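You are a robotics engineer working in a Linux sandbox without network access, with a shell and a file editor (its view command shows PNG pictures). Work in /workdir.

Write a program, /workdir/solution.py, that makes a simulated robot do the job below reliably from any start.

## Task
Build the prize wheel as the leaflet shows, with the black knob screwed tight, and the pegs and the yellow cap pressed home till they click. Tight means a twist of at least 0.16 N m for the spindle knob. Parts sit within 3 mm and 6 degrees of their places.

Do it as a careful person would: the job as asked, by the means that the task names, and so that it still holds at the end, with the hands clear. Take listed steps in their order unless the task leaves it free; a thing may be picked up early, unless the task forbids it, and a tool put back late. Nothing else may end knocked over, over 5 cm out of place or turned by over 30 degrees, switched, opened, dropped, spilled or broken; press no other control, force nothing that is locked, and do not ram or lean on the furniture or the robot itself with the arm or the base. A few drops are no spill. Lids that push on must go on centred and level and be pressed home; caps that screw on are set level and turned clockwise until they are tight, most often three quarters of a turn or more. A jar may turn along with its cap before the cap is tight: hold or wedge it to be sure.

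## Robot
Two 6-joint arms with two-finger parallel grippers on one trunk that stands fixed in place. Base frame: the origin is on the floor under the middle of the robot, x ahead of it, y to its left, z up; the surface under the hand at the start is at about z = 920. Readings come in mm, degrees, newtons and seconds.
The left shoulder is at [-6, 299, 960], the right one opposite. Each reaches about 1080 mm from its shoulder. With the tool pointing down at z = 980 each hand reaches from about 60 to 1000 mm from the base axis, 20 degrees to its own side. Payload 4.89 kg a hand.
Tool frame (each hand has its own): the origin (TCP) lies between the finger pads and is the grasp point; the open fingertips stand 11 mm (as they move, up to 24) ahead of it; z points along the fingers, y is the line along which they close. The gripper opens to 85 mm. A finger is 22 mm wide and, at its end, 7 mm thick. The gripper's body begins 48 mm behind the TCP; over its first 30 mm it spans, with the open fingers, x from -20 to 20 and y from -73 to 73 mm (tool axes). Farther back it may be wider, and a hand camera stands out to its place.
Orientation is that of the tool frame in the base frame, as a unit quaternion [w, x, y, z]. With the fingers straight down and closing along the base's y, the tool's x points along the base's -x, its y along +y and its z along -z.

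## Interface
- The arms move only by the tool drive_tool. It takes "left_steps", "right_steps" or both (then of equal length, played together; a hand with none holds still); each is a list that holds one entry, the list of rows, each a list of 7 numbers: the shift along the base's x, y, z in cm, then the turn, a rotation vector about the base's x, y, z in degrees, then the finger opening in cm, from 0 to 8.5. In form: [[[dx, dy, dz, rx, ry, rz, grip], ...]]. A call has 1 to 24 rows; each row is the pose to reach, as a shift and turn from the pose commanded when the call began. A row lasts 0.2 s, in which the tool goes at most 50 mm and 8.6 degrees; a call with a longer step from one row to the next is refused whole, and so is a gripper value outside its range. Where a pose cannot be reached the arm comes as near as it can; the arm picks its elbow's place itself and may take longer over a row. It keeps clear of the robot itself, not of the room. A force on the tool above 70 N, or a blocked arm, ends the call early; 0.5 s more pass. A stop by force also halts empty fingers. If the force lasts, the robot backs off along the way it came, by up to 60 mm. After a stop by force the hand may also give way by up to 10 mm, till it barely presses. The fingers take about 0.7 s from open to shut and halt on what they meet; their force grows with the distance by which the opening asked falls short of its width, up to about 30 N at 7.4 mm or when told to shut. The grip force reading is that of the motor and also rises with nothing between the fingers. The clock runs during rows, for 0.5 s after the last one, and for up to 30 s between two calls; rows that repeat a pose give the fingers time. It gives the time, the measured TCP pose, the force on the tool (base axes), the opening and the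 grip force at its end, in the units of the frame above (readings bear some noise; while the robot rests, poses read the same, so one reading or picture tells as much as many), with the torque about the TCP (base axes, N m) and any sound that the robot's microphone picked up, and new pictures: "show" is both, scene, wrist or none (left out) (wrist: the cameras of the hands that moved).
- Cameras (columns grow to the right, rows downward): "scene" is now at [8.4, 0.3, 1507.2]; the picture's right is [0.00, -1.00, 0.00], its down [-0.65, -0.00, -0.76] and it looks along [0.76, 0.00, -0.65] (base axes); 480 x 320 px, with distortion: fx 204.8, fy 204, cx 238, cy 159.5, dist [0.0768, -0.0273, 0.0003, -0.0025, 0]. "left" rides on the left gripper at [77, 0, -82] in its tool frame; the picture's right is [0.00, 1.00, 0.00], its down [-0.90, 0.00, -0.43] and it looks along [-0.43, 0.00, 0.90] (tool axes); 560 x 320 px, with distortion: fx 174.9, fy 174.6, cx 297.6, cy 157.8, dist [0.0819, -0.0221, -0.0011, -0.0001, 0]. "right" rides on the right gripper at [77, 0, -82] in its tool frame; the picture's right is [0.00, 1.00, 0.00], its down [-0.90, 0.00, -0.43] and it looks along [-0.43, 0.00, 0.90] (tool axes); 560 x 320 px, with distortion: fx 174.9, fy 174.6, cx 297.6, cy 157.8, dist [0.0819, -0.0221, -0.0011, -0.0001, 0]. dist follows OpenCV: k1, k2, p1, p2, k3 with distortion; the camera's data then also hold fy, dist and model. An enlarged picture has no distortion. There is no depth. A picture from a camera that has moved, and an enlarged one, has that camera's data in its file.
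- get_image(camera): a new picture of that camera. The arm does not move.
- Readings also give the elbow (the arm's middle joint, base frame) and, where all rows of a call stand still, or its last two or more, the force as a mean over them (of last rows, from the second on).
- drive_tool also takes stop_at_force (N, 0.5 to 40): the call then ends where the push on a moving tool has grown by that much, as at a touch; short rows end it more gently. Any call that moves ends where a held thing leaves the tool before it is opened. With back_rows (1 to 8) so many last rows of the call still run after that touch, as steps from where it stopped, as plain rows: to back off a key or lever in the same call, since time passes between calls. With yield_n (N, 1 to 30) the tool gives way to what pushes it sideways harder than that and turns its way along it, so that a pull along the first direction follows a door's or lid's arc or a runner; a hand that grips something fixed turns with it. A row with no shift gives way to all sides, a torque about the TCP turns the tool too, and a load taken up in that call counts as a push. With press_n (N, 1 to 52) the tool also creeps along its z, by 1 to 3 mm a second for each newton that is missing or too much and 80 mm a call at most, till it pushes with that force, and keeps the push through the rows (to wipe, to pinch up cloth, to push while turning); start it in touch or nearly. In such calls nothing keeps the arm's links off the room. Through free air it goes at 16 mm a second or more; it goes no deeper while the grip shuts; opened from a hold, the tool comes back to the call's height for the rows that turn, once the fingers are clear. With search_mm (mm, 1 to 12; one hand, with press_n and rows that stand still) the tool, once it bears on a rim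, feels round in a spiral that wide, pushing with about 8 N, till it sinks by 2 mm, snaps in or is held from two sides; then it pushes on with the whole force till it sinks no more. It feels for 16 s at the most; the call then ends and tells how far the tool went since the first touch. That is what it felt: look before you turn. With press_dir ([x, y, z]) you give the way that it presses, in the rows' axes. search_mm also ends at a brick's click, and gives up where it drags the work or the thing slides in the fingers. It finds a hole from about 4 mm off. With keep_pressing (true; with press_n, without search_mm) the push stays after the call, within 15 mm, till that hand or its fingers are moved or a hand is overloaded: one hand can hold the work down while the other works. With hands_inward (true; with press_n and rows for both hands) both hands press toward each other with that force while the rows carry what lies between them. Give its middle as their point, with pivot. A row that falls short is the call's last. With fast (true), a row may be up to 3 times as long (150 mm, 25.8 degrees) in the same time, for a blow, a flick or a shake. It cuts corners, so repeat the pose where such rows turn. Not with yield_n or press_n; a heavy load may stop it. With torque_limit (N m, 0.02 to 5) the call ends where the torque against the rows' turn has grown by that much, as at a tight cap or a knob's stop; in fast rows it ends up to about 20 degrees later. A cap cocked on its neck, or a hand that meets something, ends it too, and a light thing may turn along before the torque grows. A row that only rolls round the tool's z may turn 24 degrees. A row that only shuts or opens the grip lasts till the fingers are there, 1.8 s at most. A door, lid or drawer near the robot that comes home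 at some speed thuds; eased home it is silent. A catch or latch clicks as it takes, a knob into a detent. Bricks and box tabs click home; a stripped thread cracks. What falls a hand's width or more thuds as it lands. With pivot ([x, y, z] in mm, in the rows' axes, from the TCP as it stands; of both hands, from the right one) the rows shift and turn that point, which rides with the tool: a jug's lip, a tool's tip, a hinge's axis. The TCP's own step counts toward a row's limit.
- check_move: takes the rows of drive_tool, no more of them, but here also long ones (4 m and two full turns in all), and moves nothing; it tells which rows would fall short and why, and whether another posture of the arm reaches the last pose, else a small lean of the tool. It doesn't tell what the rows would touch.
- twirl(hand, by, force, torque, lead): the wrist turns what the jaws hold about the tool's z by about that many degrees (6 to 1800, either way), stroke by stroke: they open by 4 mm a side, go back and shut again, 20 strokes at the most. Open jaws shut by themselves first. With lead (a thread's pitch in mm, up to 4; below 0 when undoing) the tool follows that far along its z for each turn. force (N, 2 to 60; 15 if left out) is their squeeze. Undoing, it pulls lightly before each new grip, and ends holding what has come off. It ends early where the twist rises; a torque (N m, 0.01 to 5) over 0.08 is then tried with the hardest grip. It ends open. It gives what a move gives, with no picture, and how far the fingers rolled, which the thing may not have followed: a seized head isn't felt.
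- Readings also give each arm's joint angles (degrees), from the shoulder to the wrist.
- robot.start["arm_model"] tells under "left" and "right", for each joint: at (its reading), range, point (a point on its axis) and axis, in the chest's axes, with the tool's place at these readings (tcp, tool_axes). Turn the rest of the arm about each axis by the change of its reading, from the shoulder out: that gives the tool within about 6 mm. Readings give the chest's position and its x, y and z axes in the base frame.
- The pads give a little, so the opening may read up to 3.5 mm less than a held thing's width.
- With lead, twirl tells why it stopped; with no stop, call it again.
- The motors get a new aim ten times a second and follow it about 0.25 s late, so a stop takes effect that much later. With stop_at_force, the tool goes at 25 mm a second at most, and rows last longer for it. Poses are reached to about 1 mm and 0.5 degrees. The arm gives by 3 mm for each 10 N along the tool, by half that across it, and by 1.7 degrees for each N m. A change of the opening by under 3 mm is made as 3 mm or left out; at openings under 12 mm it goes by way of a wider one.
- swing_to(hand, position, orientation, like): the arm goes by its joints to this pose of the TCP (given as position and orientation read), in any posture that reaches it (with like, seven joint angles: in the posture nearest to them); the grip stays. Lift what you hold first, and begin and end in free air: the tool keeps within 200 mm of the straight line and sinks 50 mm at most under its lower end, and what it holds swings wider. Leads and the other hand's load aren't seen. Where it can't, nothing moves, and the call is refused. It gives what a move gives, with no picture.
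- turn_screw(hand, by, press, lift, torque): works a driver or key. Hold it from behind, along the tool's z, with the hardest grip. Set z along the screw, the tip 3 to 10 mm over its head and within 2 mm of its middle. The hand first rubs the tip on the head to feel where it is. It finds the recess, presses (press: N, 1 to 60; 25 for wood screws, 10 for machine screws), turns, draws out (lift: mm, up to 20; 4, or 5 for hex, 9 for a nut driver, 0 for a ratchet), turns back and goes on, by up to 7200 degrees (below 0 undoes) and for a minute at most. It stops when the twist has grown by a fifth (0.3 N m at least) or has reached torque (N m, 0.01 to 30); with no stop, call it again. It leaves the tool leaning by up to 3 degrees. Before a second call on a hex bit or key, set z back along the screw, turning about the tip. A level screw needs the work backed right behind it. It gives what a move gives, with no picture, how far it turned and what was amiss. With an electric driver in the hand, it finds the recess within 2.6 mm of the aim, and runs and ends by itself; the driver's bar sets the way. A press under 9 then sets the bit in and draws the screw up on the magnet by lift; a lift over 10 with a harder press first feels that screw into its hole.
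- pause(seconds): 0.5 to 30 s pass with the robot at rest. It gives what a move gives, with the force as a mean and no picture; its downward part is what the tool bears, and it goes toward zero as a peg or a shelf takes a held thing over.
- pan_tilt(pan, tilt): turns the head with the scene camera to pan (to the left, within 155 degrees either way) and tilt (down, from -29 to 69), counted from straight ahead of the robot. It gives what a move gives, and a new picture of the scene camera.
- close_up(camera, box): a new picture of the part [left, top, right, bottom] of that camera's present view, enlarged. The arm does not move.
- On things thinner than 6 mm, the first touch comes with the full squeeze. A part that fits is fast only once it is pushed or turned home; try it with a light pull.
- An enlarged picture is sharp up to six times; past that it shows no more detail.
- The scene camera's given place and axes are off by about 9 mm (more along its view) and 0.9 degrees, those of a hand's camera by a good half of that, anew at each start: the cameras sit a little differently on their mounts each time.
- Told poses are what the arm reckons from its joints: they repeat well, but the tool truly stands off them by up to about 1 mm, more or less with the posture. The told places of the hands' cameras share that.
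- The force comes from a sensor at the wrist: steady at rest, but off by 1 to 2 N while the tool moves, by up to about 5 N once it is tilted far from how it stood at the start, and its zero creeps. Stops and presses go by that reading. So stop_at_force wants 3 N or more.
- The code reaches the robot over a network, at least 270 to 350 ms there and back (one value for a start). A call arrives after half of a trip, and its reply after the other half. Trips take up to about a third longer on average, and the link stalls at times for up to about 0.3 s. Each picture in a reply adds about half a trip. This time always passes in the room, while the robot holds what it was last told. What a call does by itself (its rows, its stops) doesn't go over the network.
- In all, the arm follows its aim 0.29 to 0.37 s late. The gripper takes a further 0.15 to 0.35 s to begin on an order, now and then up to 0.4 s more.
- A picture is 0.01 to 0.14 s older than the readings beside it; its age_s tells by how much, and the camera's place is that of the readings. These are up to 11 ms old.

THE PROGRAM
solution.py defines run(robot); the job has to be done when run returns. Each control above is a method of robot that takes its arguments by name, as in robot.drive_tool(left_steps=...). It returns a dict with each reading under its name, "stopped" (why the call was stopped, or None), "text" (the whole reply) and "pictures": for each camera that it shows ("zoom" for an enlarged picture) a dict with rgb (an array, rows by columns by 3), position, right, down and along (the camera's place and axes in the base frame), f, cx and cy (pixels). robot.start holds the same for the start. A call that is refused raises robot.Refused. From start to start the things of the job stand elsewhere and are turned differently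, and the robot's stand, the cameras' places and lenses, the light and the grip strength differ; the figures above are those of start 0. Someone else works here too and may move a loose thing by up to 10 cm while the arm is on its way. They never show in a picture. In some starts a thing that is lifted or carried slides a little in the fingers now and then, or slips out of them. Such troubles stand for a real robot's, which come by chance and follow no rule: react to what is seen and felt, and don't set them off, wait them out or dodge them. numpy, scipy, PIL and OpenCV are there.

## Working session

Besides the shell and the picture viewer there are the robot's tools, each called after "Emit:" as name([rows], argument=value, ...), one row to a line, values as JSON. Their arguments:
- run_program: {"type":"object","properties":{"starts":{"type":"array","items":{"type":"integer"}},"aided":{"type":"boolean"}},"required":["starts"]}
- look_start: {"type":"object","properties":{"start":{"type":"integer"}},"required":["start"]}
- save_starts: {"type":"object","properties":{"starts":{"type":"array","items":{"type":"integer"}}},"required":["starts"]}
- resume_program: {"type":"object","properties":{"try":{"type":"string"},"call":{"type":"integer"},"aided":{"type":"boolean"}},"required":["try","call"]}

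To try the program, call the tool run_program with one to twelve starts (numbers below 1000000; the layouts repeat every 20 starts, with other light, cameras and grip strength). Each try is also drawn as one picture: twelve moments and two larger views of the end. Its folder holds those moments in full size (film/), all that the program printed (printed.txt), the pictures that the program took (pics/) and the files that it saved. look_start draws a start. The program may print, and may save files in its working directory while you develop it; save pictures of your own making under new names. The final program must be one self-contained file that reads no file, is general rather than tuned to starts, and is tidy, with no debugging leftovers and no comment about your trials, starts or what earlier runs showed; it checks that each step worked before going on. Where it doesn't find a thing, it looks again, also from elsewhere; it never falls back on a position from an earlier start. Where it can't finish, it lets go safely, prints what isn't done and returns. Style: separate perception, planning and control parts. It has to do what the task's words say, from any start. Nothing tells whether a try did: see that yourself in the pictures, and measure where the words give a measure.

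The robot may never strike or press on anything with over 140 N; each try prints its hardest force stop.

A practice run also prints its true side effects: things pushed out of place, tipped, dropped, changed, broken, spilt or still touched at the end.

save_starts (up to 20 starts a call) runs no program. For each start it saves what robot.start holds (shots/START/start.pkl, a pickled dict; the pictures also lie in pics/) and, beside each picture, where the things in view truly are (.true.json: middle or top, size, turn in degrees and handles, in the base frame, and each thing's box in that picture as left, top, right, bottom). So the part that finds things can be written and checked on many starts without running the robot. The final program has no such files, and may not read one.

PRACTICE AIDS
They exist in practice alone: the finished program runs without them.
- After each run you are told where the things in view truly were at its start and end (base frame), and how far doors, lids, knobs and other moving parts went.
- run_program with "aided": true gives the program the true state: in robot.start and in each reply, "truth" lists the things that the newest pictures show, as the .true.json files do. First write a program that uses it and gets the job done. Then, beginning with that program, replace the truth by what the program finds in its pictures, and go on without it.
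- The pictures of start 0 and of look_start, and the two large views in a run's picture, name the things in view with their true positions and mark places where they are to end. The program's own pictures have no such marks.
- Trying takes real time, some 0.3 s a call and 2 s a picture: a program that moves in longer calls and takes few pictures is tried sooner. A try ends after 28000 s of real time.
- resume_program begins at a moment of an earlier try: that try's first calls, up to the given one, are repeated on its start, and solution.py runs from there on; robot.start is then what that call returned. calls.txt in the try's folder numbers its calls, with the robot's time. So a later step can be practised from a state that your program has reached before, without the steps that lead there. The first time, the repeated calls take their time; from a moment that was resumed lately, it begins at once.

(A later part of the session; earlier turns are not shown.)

```bash
cd /workdir/dev; python summ.py 022; grep -n "SETBACK" ../runs/022_start13/trace.txt | cut -c1-100; n=$(grep -m1 SETBACK ../runs/022_start13/trace.txt | cut -d' ' -f1); awk -v a=$((n-12)) -v b=$((n+45)) '$1>=a && $1<=b' ../runs/022_start13/trace.txt | cut -c1-210
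```

```text
022_start13 t 917.0 clicks 19 24 30 30 24 | Mz | aims bwhkppppp | searches 1 | heard [(165, 'thud'), (305, 'thud')]
     168 !!! SETBACK the peg has slipped out of the fingers
     291 !!! SETBACK the peg has slipped out of the fingers
     308 !!! SETBACK the peg has slipped out of the fingers
     322 !!! SETBACK the fingers have missed the peg
     330 !!! SETBACK the peg is out of reach or hemmed in
     341 !!! SETBACK the fingers have missed the peg
     356 !!! SETBACK the peg is out of reach or hemmed in
     360 !!! SETBACK the peg is out of reach or hemmed in
     364 !!! SETBACK the peg is out of reach or hemmed in
     368 !!! SETBACK the peg is out of reach or hemmed in
     wheel [693.0, 52.0, 986.0] tilt 0 post [858.0, -108.0, 980.0] tilt 0 arrow [854.0, -188.0, 953.0] tilt 0 cap [773.0, -193.0, 948.0] tilt 0
022_start17 t 635.7 clicks 19 19 19 19 30 19 38 | Mz | aims bwhkpppppppac | searches 2 | heard []
     wheel [642.0, 102.0, 986.0] tilt 0 post [744.0, 102.0, 992.0] tilt 1 arrow [724.0, 102.0, 1016.0] tilt 3 cap [743.0, 102.0, 1031.0] tilt 1
022_start18 t 623.7 clicks 19 30 24 30 30 19 14 | Mz | aims bwhkpppppppac | searches 0 | heard []
     wheel [592.0, 152.0, 986.0] tilt 0 post [694.0, 152.0, 992.0] tilt 1 arrow [675.0, 152.0, 1016.0] tilt 3 cap [694.0, 152.0, 1031.0] tilt 1
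022_start23 t 635.1 clicks 30 24 30 24 30 24 14 | Mz | aims bwhkpppppppac | searches 0 | heard []
     wheel [592.0, 102.0, 986.0] tilt 0 post [694.0, 102.0, 992.0] tilt 0 arrow [675.0, 102.0, 1017.0] tilt 2 cap [694.0, 102.0, 1031.0] tilt 0
022_start26 t 662.3 clicks 19 19 19 19 30 30 24 | Mz | aims bwhkpppppppac | searches 1 | heard []
     wheel [693.0, 102.0, 986.0] tilt 0 post [795.0, 102.0, 992.0] tilt 1 arrow [775.0, 102.0, 1016.0] tilt 2 cap [794.0, 102.0, 1031.0] tilt 1
022_start27 t 623.8 clicks 24 24 19 19 19 19 19 | Mz | aims bwhkppppppppac | searches 0 | heard []
     wheel [642.0, 52.0, 986.0] tilt 0 post [745.0, 52.0, 992.0] tilt 0 arrow [725.0, 52.0, 1016.0] tilt 2 cap [744.0, 52.0, 1031.0] tilt 0
285:168 !!! SETBACK the peg has slipped out of the fingers
496:291 !!! SETBACK the peg has slipped out of the fingers
524:308 !!! SETBACK the peg has slipped out of the fingers
549:322 !!! SETBACK the fingers have missed the peg
566:330 !!! SETBACK the peg is out of reach or hemmed in
585:341 !!! SETBACK the fingers have missed the peg
614:356 !!! SETBACK the peg is out of reach or hemmed in
623:360 !!! SETBACK the peg is out of reach or hemmed in
632:364 !!! SETBACK the peg is out of reach or hemmed in
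641:368 !!! SETBACK the peg is out of reach or hemmed in
156 let_go/lift_clear/send r t 357.9 p [750.6, 83.0, 1086.6] F [0.9, 0.2, -0.5] Mz -0.01 w 23.7   
157 pic 36 right _b/finish/inspect
157    fit inspect plinth pic 36 [692.04  50.63 941.96] [0.  0.  0.1] d [ 0.02 -0.06  0.  ] 0.97
157    fit inspect wheel pic 36 [692.57  50.72 973.96] [ 0.   0.  -0.2] d [-0.3  0.2  0. ] 0.96
157    fit inspect wheel pic 36 [692.57  50.72 973.96] [ 0.   0.  -0.2] d [-0. -0.  0.] 0.95
157    fit finish peg pic 36 [751.26  84.63 974.96] [ 0.   0.  -0.2] d [-0.46  0.01  0.  ] 0.88
157   > plan_grip ('peg', Grip(side='right', yaw=15, tilt=10, opening=27.0, direct=True))
158 approach/travel/send r t 364.5 p [640.6, -109.7, 1026.1] F [0.0, 1.0, 0.4] Mz -0.02 w 26.7   
159 pic 37 right _b/fetch/approach
159   > notice arrow(856,-187,951)l0/0.80 cap(772,-193,950)l0/0.68 peg(642,-208,957)l0/0.74 peg(701,-211,957)l0/0.48 peg(642,-158,957)l0/0.83 peg(697,-158,957)l0/0.73 peg(642,-109,957)l0/0.79 post(870,-129,978)
160 pic 38 right fetch/approach/measure
160    fit fit_resting peg pic 38 [ 643.18 -108.85  941.96] [ 0.2 -1.   0. ] d [0.56 0.27 0.  ] 0.95
160   > measure ('peg', array([ 642.9, -108.9,  958. ]), 'lean', 1, -171)
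161 take/travel/send r t 368.5 p [640.3, -109.5, 1005.0] F [0.4, 0.7, 0.0] Mz -0.02 w 26.7   
162 fetch/take/send r t 370.4 p [640.4, -109.8, 981.3] F [0.5, 0.8, 0.2] Mz -0.03 w 26.7 {'stop_at_force': 5.0}  
163 take/set_opening/send r t 372.0 p [640.4, -109.8, 981.5] F [0.2, 0.7, 0.1] Mz -0.03 w 12.9   
164 fetch/lift/send r t 374.0 p [640.2, -109.6, 1004.9] F [0.0, 0.7, -0.8] Mz -0.04 w 12.9 {'stop_at_force': 10.0}  
165 aim/travel/send r t 376.5 p [662.5, -8.5, 1090.5] F [0.2, 0.3, -0.2] Mz -0.02 w 0.0  the held thing left the tool; the commanded pose is now the measured one thud
166 check_hold/set_opening/send r t 377.7 p [662.5, -8.5, 1090.5] F [0.1, 0.1, 0.2] Mz -0.02 w 0.0   
167 let_go/set_opening/send r t 379.5 p [662.5, -8.4, 1090.5] F [0.2, 0.3, 0.1] Mz -0.02 w 10.8   
168 let_go/lift_clear/send r t 380.8 p [662.5, -8.4, 1090.5] F [0.3, 0.7, 0.4] Mz -0.03 w 10.8   
168 !!! SETBACK the peg has slipped out of the fingers
169 _b/follow_up/send r t 382.0 p [662.8, -8.2, 1126.8] F [1.0, 0.2, -0.5] Mz -0.01 w 10.8   
170 look_from/travel/send r t 385.4 p [676.0, 106.3, 1113.7] F [0.1, 0.1, 0.0] Mz 0.0 w 85.2   
171 pic 39 right _b/follow_up/inspect
171    fit inspect plinth pic 39 [692.66  51.01 941.96] [0. 0. 0.] d [0.61 0.38 0.  ] 0.96
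171    fit inspect wheel pic 39 [692.91  50.96 973.96] [ 0.   0.  -0.1] d [-0.27 -0.14  0.  ] 0.92
171    fit inspect wheel pic 39 [692.91  50.96 973.96] [ 0.   0.  -0.1] d [-0. -0.  0.] 0.92
172 pic 40 right _b/follow_up
172    fit fit_on_seat peg pic 40 [693.01 115.12 972.74] [-8.7 -0.1 -0.1] d [-0.07 -3.84 -2.22] 0.24
172   > fit_on_seat None
173 look_from/travel/send r t 389.5 p [645.6, -60.9, 1122.9] F [0.0, 0.5, -0.1] Mz 0.0 w 85.2   
174 pic 41 right _b/follow_up/survey
174   > notice arrow(856,-187,951)l0/0.80 cap(773,-194,950)l0/0.57 peg(642,-209,957)l0/0.66 peg(697,-209,957)l0/0.59 peg(642,-159,957)l0/0.75 peg(697,-159,957)l0/0.52 post(870,-129,978)l0/0.46 peg(651,-45,948)l
174   > plan_grip ('peg', Grip(side='right', yaw=345, tilt=90, opening=27.0, direct=False))
175 look_at/travel/send r t 402.0 p [663.7, -40.4, 1005.5] F [0.0, -0.5, 0.2] Mz 0.01 w 85.2   
176 pic 42 right _b/fetch/approach
176   > notice arrow(856,-187,951)l0/0.80 cap(772,-193,950)l0/0.70 peg(642,-209,957)l0/0.66 peg(697,-209,957)l0/0.59 peg(642,-158,957)l0/0.72 peg(697,-158,957)l0/0.60 post(870,-129,978)l0/0.46 peg(650,-45,948)l
177 pic 43 right fetch/approach/measure
177   > measure ('peg', array([650.9, -45.4, 948.5]), 'lean', 90, 93)
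177   > plan_grip ('peg', Grip(side='right', yaw=345, tilt=90, opening=27.0, direct=False))
178 take/travel/send r t 414.1 p [647.5, -45.0, 989.0] F [-0.2, 0.9, -0.3] Mz -0.03 w 27.3   
179 fetch/take/send r t 415.9 p [647.8, -45.2, 969.9] F [0.0, 1.0, 0.0] Mz -0.03 w 27.3 {'stop_at_force': 5.0}  
180 take/set_opening/send r t 417.5 p [647.7, -45.2, 970.2] F [-0.6, 1.0, 0.7] Mz -0.06 w 12.3   
181 fetch/lift/send r t 419.5 p [648.1, -45.1, 994.2] F [0.6, 0.6, -0.4] Mz -0.02 w 12.3 {'stop_at_force': 10.0}  
182 pic 44 right _b/fetch/set_down
182    fit fit_held peg pic 44 [653.82 -61.37 972.99] [-72.4  68.6  69.7] d [-0.66 -0.28 -0.07] 0.68
182    fit fit_held peg pic 44 [653.75 -61.49 973.37] [-72.8  69.2  69.2] d [-0.33  0.21 -1.29] 0.68
182   > measure_held False
182   > plan_rest (array([767., -96., 971.]), array([-0.02, -0.01, -1.  ]))
183 set_down/travel/send r t 427.4 p [722.8, -77.3, 1079.1] F [0.7, 0.2, 0.1] Mz -0.01 w 12.3   
184 set_down/travel/send r t 431.8 p [767.1, -96.2, 984.6] F [-0.3, 0.3, -0.3] Mz 0.01 w 12.3   
185 set_down/lower/send r t 434.5 p [767.2, -96.2, 971.3] F [0.4, -0.7, 1.4] Mz 0.0 w 12.3 {'stop_at_force': 6.0} TOUCH; the commanded pose now lies on the row's line, as far along as the tool got 
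186 let_go/set_opening/send r t 436.1 p [767.2, -96.2, 971.3] F [0.8, 0.1, 0.2] Mz 0.0 w 23.1   
187 let_go/lift_clear/send r t 438.5 p [767.2, -96.0, 1089.3] F [0.7, -0.5, -0.4] Mz -0.01 w 23.1   
187   > plan_grip ('peg', Grip(side='right', yaw=180, tilt=-60, opening=27.0, direct=False))
188 look_at/travel/send r t 445.4 p [773.3, -86.9, 1077.1] F [0.0, 0.1, -0.6] Mz 0.01 w 85.2   
189 look_at/travel/send r t 448.0 p [774.5, -85.1, 1006.2] F [0.6, 0.1, 0.2] Mz 0.0 w 85.2   
190 pic 45 right _b/fetch/approach
190   > notice arrow(855,-188,954)l0/0.77 cap(772,-193,950)l0/0.69 peg(642,-209,957)l0/0.66 peg(697,-209,957)l0/0.59 peg(642,-158,957)l0/0.72 peg(698,-159,957)l0/0.85 post(870,-129,978)l0/0.46 peg(765,-97,948)l
191 pic 46 right fetch/approach/measure
191   > measure ('peg', array([766. , -97.1, 948.5]), 'lean', 90, -150)
191   > plan_grip ('peg', Grip(side='right', yaw=180, tilt=-60, opening=27.0, direct=False))
192 take/travel/send r t 459.2 p [759.5, -101.3, 986.7] F [0.5, 1.8, -0.1] Mz -0.1 w 27.3   
193 fetch/take/send r t 461.0 p [759.1, -101.2, 969.4] F [0.9, 2.1, 0.0] Mz -0.11 w 27.3 {'stop_at_force': 5.0}  
194 take/set_opening/send r t 462.8 p [759.2, -101.2, 969.5] F [0.9, 2.2, -0.4] Mz -0.13 w 12.9   
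195 fetch/lift/send r t 464.8 p [759.3, -101.5, 993.3] F [0.6, 1.9, -0.7] Mz -0.13 w 12.9 {'stop_at_force': 10.0}  
196 pic 47 right _b/fetch/set_down
196    fit fit_held peg pic 47 [779.81 -89.39 971.61] [ 109.2   29.7 -110.9] d [-0.11 -0.12 -0.64] 0.94
196    fit fit_held peg pic 47 [779.81 -89.39 971.63] [ 109.2   29.7 -110.9] d [-0.11 -0.12 -0.13] 0.93
196   > measure_held False
196   > plan_rest (array([ 767., -138.,  966.]), array([ 0.  ,  0.86, -0.51]))
197 set_down/travel/send r t 472.2 p [767.4, -137.4, 1030.2] F [3.3, 1.8, 2.0] Mz 0.39 w 12.9   
198 set_down/travel/send r t 473.7 p [767.4, -137.4, 980.6] F [3.4, 1.7, 2.1] Mz 0.43 w 12.9   
199 set_down/lower/send r t 476.7 p [766.9, -137.4, 964.5] F [3.8, 1.4, 2.3] Mz 0.41 w 12.9 {'stop_at_force': 6.0} TOUCH; the commanded pose now lies on the row's line, as far along as the tool got 
200 set_down/unload/send r t 477.9 p [768.1, -137.3, 964.6] F [3.3, 1.6, 2.2] Mz 0.38 w 12.9   
201 let_go/set_opening/send r t 479.4 p [768.1, -137.2, 964.7] F [3.5, 1.4, 2.1] Mz 0.44 w 23.7   
202 let_go/lift_clear/send r t 481.8 p [767.9, -137.3, 1086.8] F [2.6, 1.7, 1.6] Mz 0.31 w 23.7   
202   > plan_grip ('peg', Grip(side='right', yaw=285, tilt=10, opening=27.0, direct=True))
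203 approach/travel/send r t 489.0 p [765.3, -116.6, 1026.7] F [0.0, 0.5, -0.2] Mz -0.03 w 26.7   
204 pic 48 right _b/fetch/approach
204    fit fit_resting peg pic 48 [ 767.94 -115.72  941.96] [-0.7 -0.8 90.2] d [0.45 0.13 0.  ] 0.92
204   > notice arrow(855,-188,954)l0/0.77 cap(772,-193,950)l0/0.72 peg(642,-209,957)l0/0.66 peg(697,-208,957)l0/0.73 peg(642,-158,957)l0/0.72 peg(697,-158,957)l0/0.85 post(870,-129,978)l0/0.46 peg(767,-115,957)
205 pic 49 right fetch/approach/measure
205    fit fit_resting peg pic 49 [ 768.14 -115.41  942.01] [-0.8 -1.1 90.2] d [0.24 0.32 0.  ] 0.93
205   > measure ('peg', array([ 767.8, -115.5,  958. ]), 'lean', 1, -171)
206 take/travel/send r t 494.5 p [765.1, -116.0, 1005.7] F [-0.2, 0.4, -0.2] Mz -0.01 w 26.7   
207 fetch/take/send r t 496.4 p [765.7, -115.8, 981.4] F [0.5, 0.8, -0.3] Mz -0.04 w 26.7 {'stop_at_force': 5.0}  
208 take/set_opening/send r t 498.0 p [765.7, -115.8, 981.6] F [0.3, 0.9, 0.1] Mz -0.03 w 12.9   
209 fetch/lift/send r t 499.9 p [765.1, -115.9, 1005.5] F [0.3, 0.7, -0.7] Mz -0.02 w 12.9 {'stop_at_force': 10.0}  
210 aim/travel/send r t 504.2 p [691.8, 118.1, 1035.2] F [0.2, 0.6, 0.0] Mz -0.01 w 12.9   
211 pic 50 right _b/insert/aim
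211    fit fit_held peg pic 50 [693.22 119.43 995.57] [ -0.6  -2.  119.8] d [ 0.1   0.1  -0.01] 0.76
211    fit fit_held peg pic 50 [693.43 119.48 995.56] [ -0.7  -2.3 119.8] d [ 0.67  0.5  -0.02] 0.68
211   > measure_held False
211    fit fit_entry wheel pic 50 [692.42  50.87 973.96] [0.  0.  0.1] d [ 0.01 -0.09  0.  ] 1.0
211   > aim (array([692.25, 118.87, 974.96]), 119.9, 'held', array([ 5.06, -0.  , 39.35]))
212 _b/insert/send r t 506.5 p [692.2, 118.4, 1026.9] F [0.7, 0.6, -0.4] Mz -0.02 w 12.9   
212   > gap 12.28
213 click_in/lower/send r t 509.2 p [691.9, 118.3, 1019.5] F [0.5, 0.6, 0.6] Mz 0.0 w 12.9 {'stop_at_force': 6.0} TOUCH; the commanded pose now lies on the row's line, as far along as the tool got 
```

```bash
cd /workdir/dev; awk '$1>=283 && $1<=345' ../runs/022_start13/trace.txt | grep -v "fit inspect" | sed -e 's/arrow([^ ]* //; s/cap([^ ]* //' | cut -c1-190
```

```text
283 pic 65 right fetch/approach/measure
283    fit fit_resting peg pic 65 [ 642.82 -209.03  941.96] [-0.1 -1.1  0. ] d [0.67 0.04 0.  ] 0.98
283   > measure ('peg', array([ 642.5, -209. ,  958. ]), 'lean', 1, 173)
284 take/travel/send r t 645.4 p [639.7, -208.7, 1005.5] F [0.2, 1.5, 0.1] Mz -0.04 w 27.6   
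285 fetch/take/send r t 647.5 p [640.2, -208.4, 981.8] F [0.4, 0.8, 0.3] Mz -0.01 w 27.6 {'stop_at_force': 5.0}  
286 take/set_opening/send r t 649.3 p [640.2, -208.5, 981.9] F [0.2, 1.1, -0.1] Mz -0.01 w 12.9   
287 fetch/lift/send r t 651.3 p [639.7, -208.7, 1005.8] F [0.3, 0.6, -1.0] Mz -0.05 w 12.9 {'stop_at_force': 10.0}  
288 aim/travel/send r t 653.3 p [655.0, -176.2, 1090.4] F [0.5, 0.9, -0.8] Mz -0.04 w 0.0  the held thing left the tool; the commanded pose is now the measured one 
289 check_hold/set_opening/send r t 654.5 p [655.0, -176.4, 1090.3] F [0.5, 0.2, -0.4] Mz -0.02 w 0.0   
290 let_go/set_opening/send r t 656.2 p [655.0, -176.4, 1090.3] F [0.4, 0.3, -0.6] Mz -0.03 w 10.8   
291 let_go/lift_clear/send r t 657.5 p [654.9, -176.2, 1091.2] F [0.7, 0.7, -0.1] Mz -0.04 w 10.8   
291 !!! SETBACK the peg has slipped out of the fingers
292 _b/follow_up/send r t 658.7 p [655.4, -176.3, 1127.4] F [0.5, 0.8, -1.1] Mz -0.03 w 10.8   
293 look_from/travel/send r t 662.3 p [743.5, 13.7, 1113.8] F [0.2, -0.2, -0.1] Mz -0.01 w 85.2   
294 pic 66 right _b/follow_up/inspect
295 pic 67 right _b/follow_up
295    fit fit_on_seat peg pic 67 [751.8   22.56 970.13] [9.1 4.8 0.3] d [-0.41  5.44 -4.82] 0.29
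295   > fit_on_seat None
296 look_from/travel/send r t 666.8 p [641.5, -193.5, 1122.6] F [0.3, -0.1, -0.1] Mz -0.01 w 85.2   
297 pic 68 right _b/follow_up/survey
297   > notice post(870,-129,978)l0/0.46 peg(642,-209,957)l0/0.77
297   > plan_grip ('peg', Grip(side='right', yaw=0, tilt=10, opening=27.0, direct=True))
298 approach/travel/send r t 673.7 p [639.7, -209.6, 1026.8] F [0.6, 0.4, 0.4] Mz -0.01 w 26.7   
299 pic 69 right _b/fetch/approach
299   > notice post(870,-129,978)l0/0.46 peg(642,-209,957)l0/0.80
300 pic 70 right fetch/approach/measure
300    fit fit_resting peg pic 70 [ 642.71 -209.13  941.96] [-0.1 -1.2  0. ] d [0.63 0.08 0.  ] 0.96
300   > measure ('peg', array([ 642.4, -209.1,  958. ]), 'lean', 1, 175)
301 take/travel/send r t 677.6 p [639.4, -208.7, 1005.3] F [0.6, 0.7, -0.5] Mz 0.0 w 26.7   
302 fetch/take/send r t 679.6 p [639.7, -209.0, 981.7] F [0.3, 1.0, -0.5] Mz -0.01 w 26.7 {'stop_at_force': 5.0}  
303 take/set_opening/send r t 681.4 p [639.6, -209.1, 981.7] F [0.0, 0.7, -0.2] Mz -0.01 w 12.9   
304 fetch/lift/send r t 683.5 p [639.5, -209.1, 1005.6] F [0.3, 0.9, -0.5] Mz -0.06 w 12.9 {'stop_at_force': 10.0}  
305 aim/travel/send r t 686.2 p [698.1, -89.5, 1089.9] F [0.0, 0.0, -0.6] Mz -0.01 w 0.0  the held thing left the tool; the commanded pose is now the measured one thud
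306 check_hold/set_opening/send r t 687.4 p [698.1, -89.2, 1090.3] F [0.7, 0.4, -0.3] Mz -0.02 w 0.0   
307 let_go/set_opening/send r t 688.9 p [698.1, -89.2, 1090.3] F [0.6, 0.6, -0.5] Mz -0.02 w 10.8   
308 let_go/lift_clear/send r t 690.3 p [698.1, -89.2, 1090.3] F [0.7, 0.4, -0.4] Mz -0.01 w 10.8   
308 !!! SETBACK the peg has slipped out of the fingers
309 _b/follow_up/send r t 691.5 p [698.3, -89.3, 1126.6] F [0.7, 0.9, -1.1] Mz -0.01 w 10.8   
310 look_from/travel/send r t 694.9 p [744.0, 14.0, 1113.8] F [0.5, -0.1, 0.1] Mz 0.0 w 84.9   
311 pic 71 right _b/follow_up/inspect
312 pic 72 right _b/follow_up
312    fit fit_on_seat peg pic 72 [752.05  19.56 973.97] [2.9 2.  0.3] d [-0.24  2.35 -1.68] 0.19
312   > fit_on_seat None
313 look_from/travel/send r t 699.3 p [662.7, -150.3, 1122.7] F [0.6, 0.0, -0.5] Mz 0.01 w 84.9   
314 pic 73 right _b/follow_up/survey
314   > notice post(870,-129,978)l0/0.46 peg(679,-121,948)l89/0.75
314   > plan_grip ('peg', Grip(side='right', yaw=345, tilt=110, opening=27.0, direct=False))
315 look_at/travel/send r t 708.7 p [692.3, -118.2, 1005.1] F [0.9, 0.5, -0.7] Mz 0.0 w 84.9   
316 pic 74 right _b/fetch/approach
316   > notice post(870,-129,978)l0/0.46 peg(678,-121,948)l90/0.67
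317 pic 75 right fetch/approach/measure
317   > measure ('peg', array([ 678.5, -121.5,  948.5]), 'lean', 90, 82)
317   > plan_grip ('peg', Grip(side='right', yaw=345, tilt=110, opening=20.0, direct=False))
318 take/travel/send r t 721.0 p [674.8, -125.3, 990.8] F [0.4, 1.7, 0.0] Mz -0.08 w 19.5   
319 fetch/take/send r t 722.9 p [675.3, -125.1, 972.6] F [1.2, 1.8, 0.5] Mz -0.04 w 19.5 {'stop_at_force': 5.0}  
320 take/set_opening/send r t 724.6 p [674.8, -126.0, 976.1] F [0.1, 1.7, 7.0] Mz -0.06 w 0.0   
321 let_go/set_opening/send r t 726.6 p [674.7, -126.0, 976.1] F [1.1, 1.8, 0.5] Mz -0.05 w 10.8   
322 let_go/lift_clear/send r t 729.0 p [674.7, -125.4, 1090.2] F [1.0, 1.4, -0.2] Mz -0.03 w 10.8   
322 !!! SETBACK the fingers have missed the peg
323 look_from/travel/send r t 733.6 p [752.4, -112.2, 1122.6] F [0.7, 0.1, 0.0] Mz 0.01 w 85.2   
324 pic 76 right choose/search/survey
324   > notice post(870,-129,978)l0/0.46 peg(683,-118,948)l90/0.87
324   > plan_grip ('peg', Grip(side='left', yaw=165, tilt=-100, opening=27.0, direct=False))
325 park/travel/send r t 744.6 p [445.4, -570.1, 1120.4] F [0.9, 0.1, 0.3] Mz 0.0 w 85.2   
326 look_from/travel/send l t 749.2 p [738.5, 37.3, 1123.2] F [0.6, -0.8, -0.5] Mz -0.01 w 85.2   
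327 pic 77 left approach/use/inspect
328 look_at/travel/send l t 753.1 p [697.9, -120.0, 1004.7] F [0.5, -0.9, -0.1] Mz 0.02 w 85.2   
329 pic 78 left _b/fetch/approach
329   > notice post(870,-129,978)l0/0.46 peg(683,-117,945)l89/0.75
330 pic 79 left fetch/approach/measure
330   > measure ('peg', array([ 683. , -117.4,  945.3]), 'lean', 90, 102)
330   > plan_grip ('peg', None)
330 !!! SETBACK the peg is out of reach or hemmed in
330   > plan_grip ('peg', None)
331 park/travel/send l t 766.0 p [444.9, 569.4, 1120.2] F [0.3, -1.1, -0.4] Mz 0.01 w 85.2   
332 look_from/travel/send r t 771.0 p [719.7, 48.6, 1122.5] F [0.2, 0.1, -0.5] Mz 0.0 w 85.2   
333 pic 80 right approach/use/inspect
334 look_at/travel/send r t 775.5 p [695.0, -124.6, 1002.5] F [0.5, -0.1, 0.3] Mz -0.01 w 85.2   
335 pic 81 right _b/fetch/approach
335   > notice post(870,-129,978)l0/0.46 peg(683,-117,948)l90/0.67
336 pic 82 right fetch/approach/measure
336   > measure ('peg', array([ 683.3, -117.6,  948.3]), 'lean', 90, 101)
336   > plan_grip ('peg', Grip(side='right', yaw=165, tilt=-100, opening=27.0, direct=False))
337 take/travel/send r t 789.2 p [680.6, -120.6, 990.4] F [1.3, 0.8, 0.3] Mz 0.0 w 27.3   
338 fetch/take/send r t 791.0 p [680.8, -120.4, 971.9] F [0.9, 1.0, 0.1] Mz 0.0 w 27.3 {'stop_at_force': 5.0}  
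339 take/set_opening/send r t 792.8 p [679.4, -121.0, 976.4] F [-5.0, -1.1, 9.2] Mz -0.03 w 0.0   
340 let_go/set_opening/send r t 795.3 p [679.0, -121.1, 976.7] F [0.8, 1.2, -0.2] Mz -0.02 w 10.8   
341 let_go/lift_clear/send r t 797.7 p [680.6, -120.5, 1088.2] F [0.9, 0.8, -0.4] Mz -0.01 w 10.8   
341 !!! SETBACK the fingers have missed the peg
342 park/travel/send r t 802.7 p [444.8, -569.6, 1120.3] F [0.9, 0.1, 0.0] Mz 0.0 w 85.2   
343 look_from/travel/send l t 807.2 p [738.8, 38.2, 1122.6] F [1.1, -0.9, -0.3] Mz 0.0 w 85.2   
344 pic 83 left search/use/inspect
345 look_from/travel/send l t 810.6 p [751.9, 214.4, 1123.4] F [0.6, -0.9, 0.1] Mz 0.0 w 85.2   
```

```bash
cd /workdir/dev; for s in 13 17 18 23 26 27; do echo "== $s"; grep "> notice" ../runs/022_start$s/trace.txt | grep -o "^[0-9]* \|post([^ ]*" | tr -d '\n' | sed 's/\([0-9]\{2,3\}\) \+\([0-9]\)/\1\n\2/g' | tr ' ' '\n' | grep -o "post.*" | cut -c1-26 | uniq | tr '\n' ' '; echo; done; grep -m3 -B2 "post(870" ../runs/022_start13/trace.txt | cut -c1-260; cat show.py | head -30
```

```text
== 13
post(856,-109,981)l0/0.683 post(857,-106,978)l0/0.67p post(870,-129,978)l0/0.465 post(870,-129,978)l0/0.467 post(870,-129,978)l0/0.469 post(870,-129,978)l0/0.461 post(870,-129,978)l0/0.462 post(870,-129,978)l0/0.463 post(857,-106,978)l0/0.663 post(856,-109,981)l0/0.67p post(858,-109,981)l0/0.583 post(858,-109,981)l0/0.58 
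== 17
post(806,-58,980)l0/0.6078 post(806,-58,980)l0/0.6013 post(806,-58,980)l0/0.6014 post(806,-58,980)l0/0.6016 post(806,-58,980)l0/0.6018 post(806,-58,980)l0/0.6020 post(806,-58,980)l0/0.6022 post(806,-58,980)l0/0.6024 post(806,-58,980)l0/0.6026 
== 18
post(756,-10,980)l0/0.6636 post(756,-10,980)l0/0.6638 post(756,-10,980)l0/0.6653 post(756,-10,980)l0/0.6668 post(756,-10,980)l0/0.6683 post(756,-10,980)l0/0.6613 post(756,-10,980)l0/0.6615 post(756,-10,980)l0/0.6617 post(756,-10,980)l0/0.6619 post(756,-10,980)l0/0.6621 post(756,-10,980)l0/0.6623 post(756,-10,980)l0/0.6625 post(757,-9,979)l0/0.68267 
== 23
post(756,-58,980)l0/0.6436 post(757,-57,978)l0/0.6538 post(757,-57,978)l0/0.6553 post(757,-57,978)l0/0.6568 post(757,-57,978)l0/0.6583 post(757,-57,978)l0/0.6513 post(757,-57,978)l0/0.6515 post(757,-57,978)l0/0.6517 post(757,-57,978)l0/0.6519 post(757,-57,978)l0/0.6521 post(757,-57,978)l0/0.6523 post(757,-57,978)l0/0.6524 post(757,-58,978)l0/0.6526 
== 26
post(857,-57,982)l0/0.6136 post(857,-57,982)l0/0.6138 post(857,-57,982)l0/0.6153 post(857,-57,982)l0/0.6171 post(857,-57,982)l0/0.6189 post(857,-57,982)l0/0.6114 post(857,-57,982)l0/0.6115 post(857,-57,982)l0/0.6117 post(857,-57,982)l0/0.6119 post(857,-57,982)l0/0.6121 post(857,-57,982)l0/0.6123 post(857,-57,982)l0/0.6125 post(857,-57,982)l0/0.6127 
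== 27
post(806,-108,980)l0/0.592 post(807,-108,980)l0/0.632 
36 pic 15 left choose/search/survey
36   > fit_wheel (array([707.7 , 256.11, 938.54]), 0.2, 0.99)
36   > notice wheel(707,256,952)l0/1.00 arrow(856,-187,951)l0/0.80 peg(698,-109,957)l0/0.75 cap(773,-194,950)l0/0.75 peg(643,-209,957)l0/0.74 peg(698,-209,957)l0/0.70 peg(643,-159,957)l0/0.70 peg(698,-159,957)l0/0.70 peg(643,-109,957)l0/0.69 post(857,-106,978)
--
37 approach/travel/send l t 96.0 p [874.7, 221.6, 1012.4] F [0.0, -0.6, -0.2] Mz 0.02 w 44.4   
38 pic 16 left _b/fetch/approach
38   > notice wheel(707,256,952)l0/1.00 arrow(856,-187,951)l0/0.80 peg(698,-109,957)l0/0.75 cap(773,-194,950)l0/0.75 peg(643,-209,957)l0/0.74 peg(698,-209,957)l0/0.70 peg(643,-159,957)l0/0.70 peg(698,-159,957)l0/0.70 peg(643,-109,957)l0/0.69 knob(774,-114,950)
--
56 pic 20 left _b/fetch/approach
56   > fit_wheel (array([707.67, 256.5 , 938.85]), 0.2, 0.93)
56   > notice wheel(707,256,952)l0/1.00 arrow(856,-187,951)l0/0.80 peg(698,-109,957)l0/0.75 cap(773,-194,950)l0/0.75 peg(643,-209,957)l0/0.74 peg(698,-209,957)l0/0.70 peg(643,-159,957)l0/0.70 peg(698,-159,957)l0/0.70 peg(643,-109,957)l0/0.69 knob(774,-114,950)
"""show.py run pic [pic...] : overlays of the last fits in these pictures"""
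from lib import *
K={k.name:k for k in (PLINTH,WHEEL)+SMALL_PARTS}
def view_of(P,notes,i):
    p=P[i]; v=mk(p); ns=[n for n in notes if n['pic']==i]
    if ns: v.camera=Pose(*ns[0]['camera'])
    return v,ns
def blockers_of(n): return [((K[b[7:]].holder if b.startswith('holder') else K[b].shape),Pose(p,R)) for b,p,R in n['blockers'] if b]
def best(ns):
    d={}
    for n in ns:
        k=(n['by'],n['name'])
        if k not in d or n['support']>=d[k]['support']: d[k]=n
    return list(d.values())
def draw(v,ns,k=1.2,gamma=.7,crop=None):
    im=cv2.resize((255*(v.rgb/255.)**gamma).astype(np.uint8),None,fx=k,fy=k,interpolation=cv2.INTER_CUBIC)
    for j,n in enumerate(best(ns)):
        for u in outline(v,K[n['name']].shape,Pose(*n['pose']),blockers_of(n))[1]:
            q=(u+.5)*k-.5; cv2.circle(im,(int(q[0]*8),int(q[1]*8)),7,[(0,255,255),(255,0,255),(0,255,0)][j%3],-1,cv2.LINE_AA,3)
    out=np.zeros((int(320*k)+2,int(560*k)+2,3),np.uint8); out[:im.shape[0],:im.shape[1]]=im
    return out if crop is None else out[:,int(out.shape[1]*(.5-crop/2)):int(out.shape[1]*(.5+crop/2))].copy()
if __name__=='__main__':
    ims=[]; opt=dict(a[2:].split('=') for a in sys.argv[1:] if a.startswith('--'))
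    for a in sys.argv[1:]:
        if a.startswith('--'): continue
        if 'start' in a: st,P,log,notes=load2(a); run=a; continue
        v,ns=view_of(P,notes,int(a)); im=draw(v,ns if opt.get('raw')!='1' else [],float(opt.get('k',1.2)),crop=float(opt['crop']) if 'crop' in opt else None)
        cv2.putText(im,run[4:]+' '+a,(4,14),0,.5,(255,255,255),1); ims.append(im)
    sheet(ims,int(opt.get('cols',2)))
```

```bash
cd /workdir/dev; grep "> notice" ../runs/022_start13/trace.txt | grep -m1 "post(870" | cut -c1-30; n=$(grep "> notice" ../runs/022_start13/trace.txt | grep -m1 "post(870" | cut -d' ' -f1); grep "^$n pic" ../runs/022_start13/trace.txt; p=$(grep "^$n pic" ../runs/022_start13/trace.txt | cut -d' ' -f3); python show.py 022_start13 $p 73 75 82 --raw=1
```

```text
36   > notice wheel(707,256,95
36 pic 15 left choose/search/survey
```

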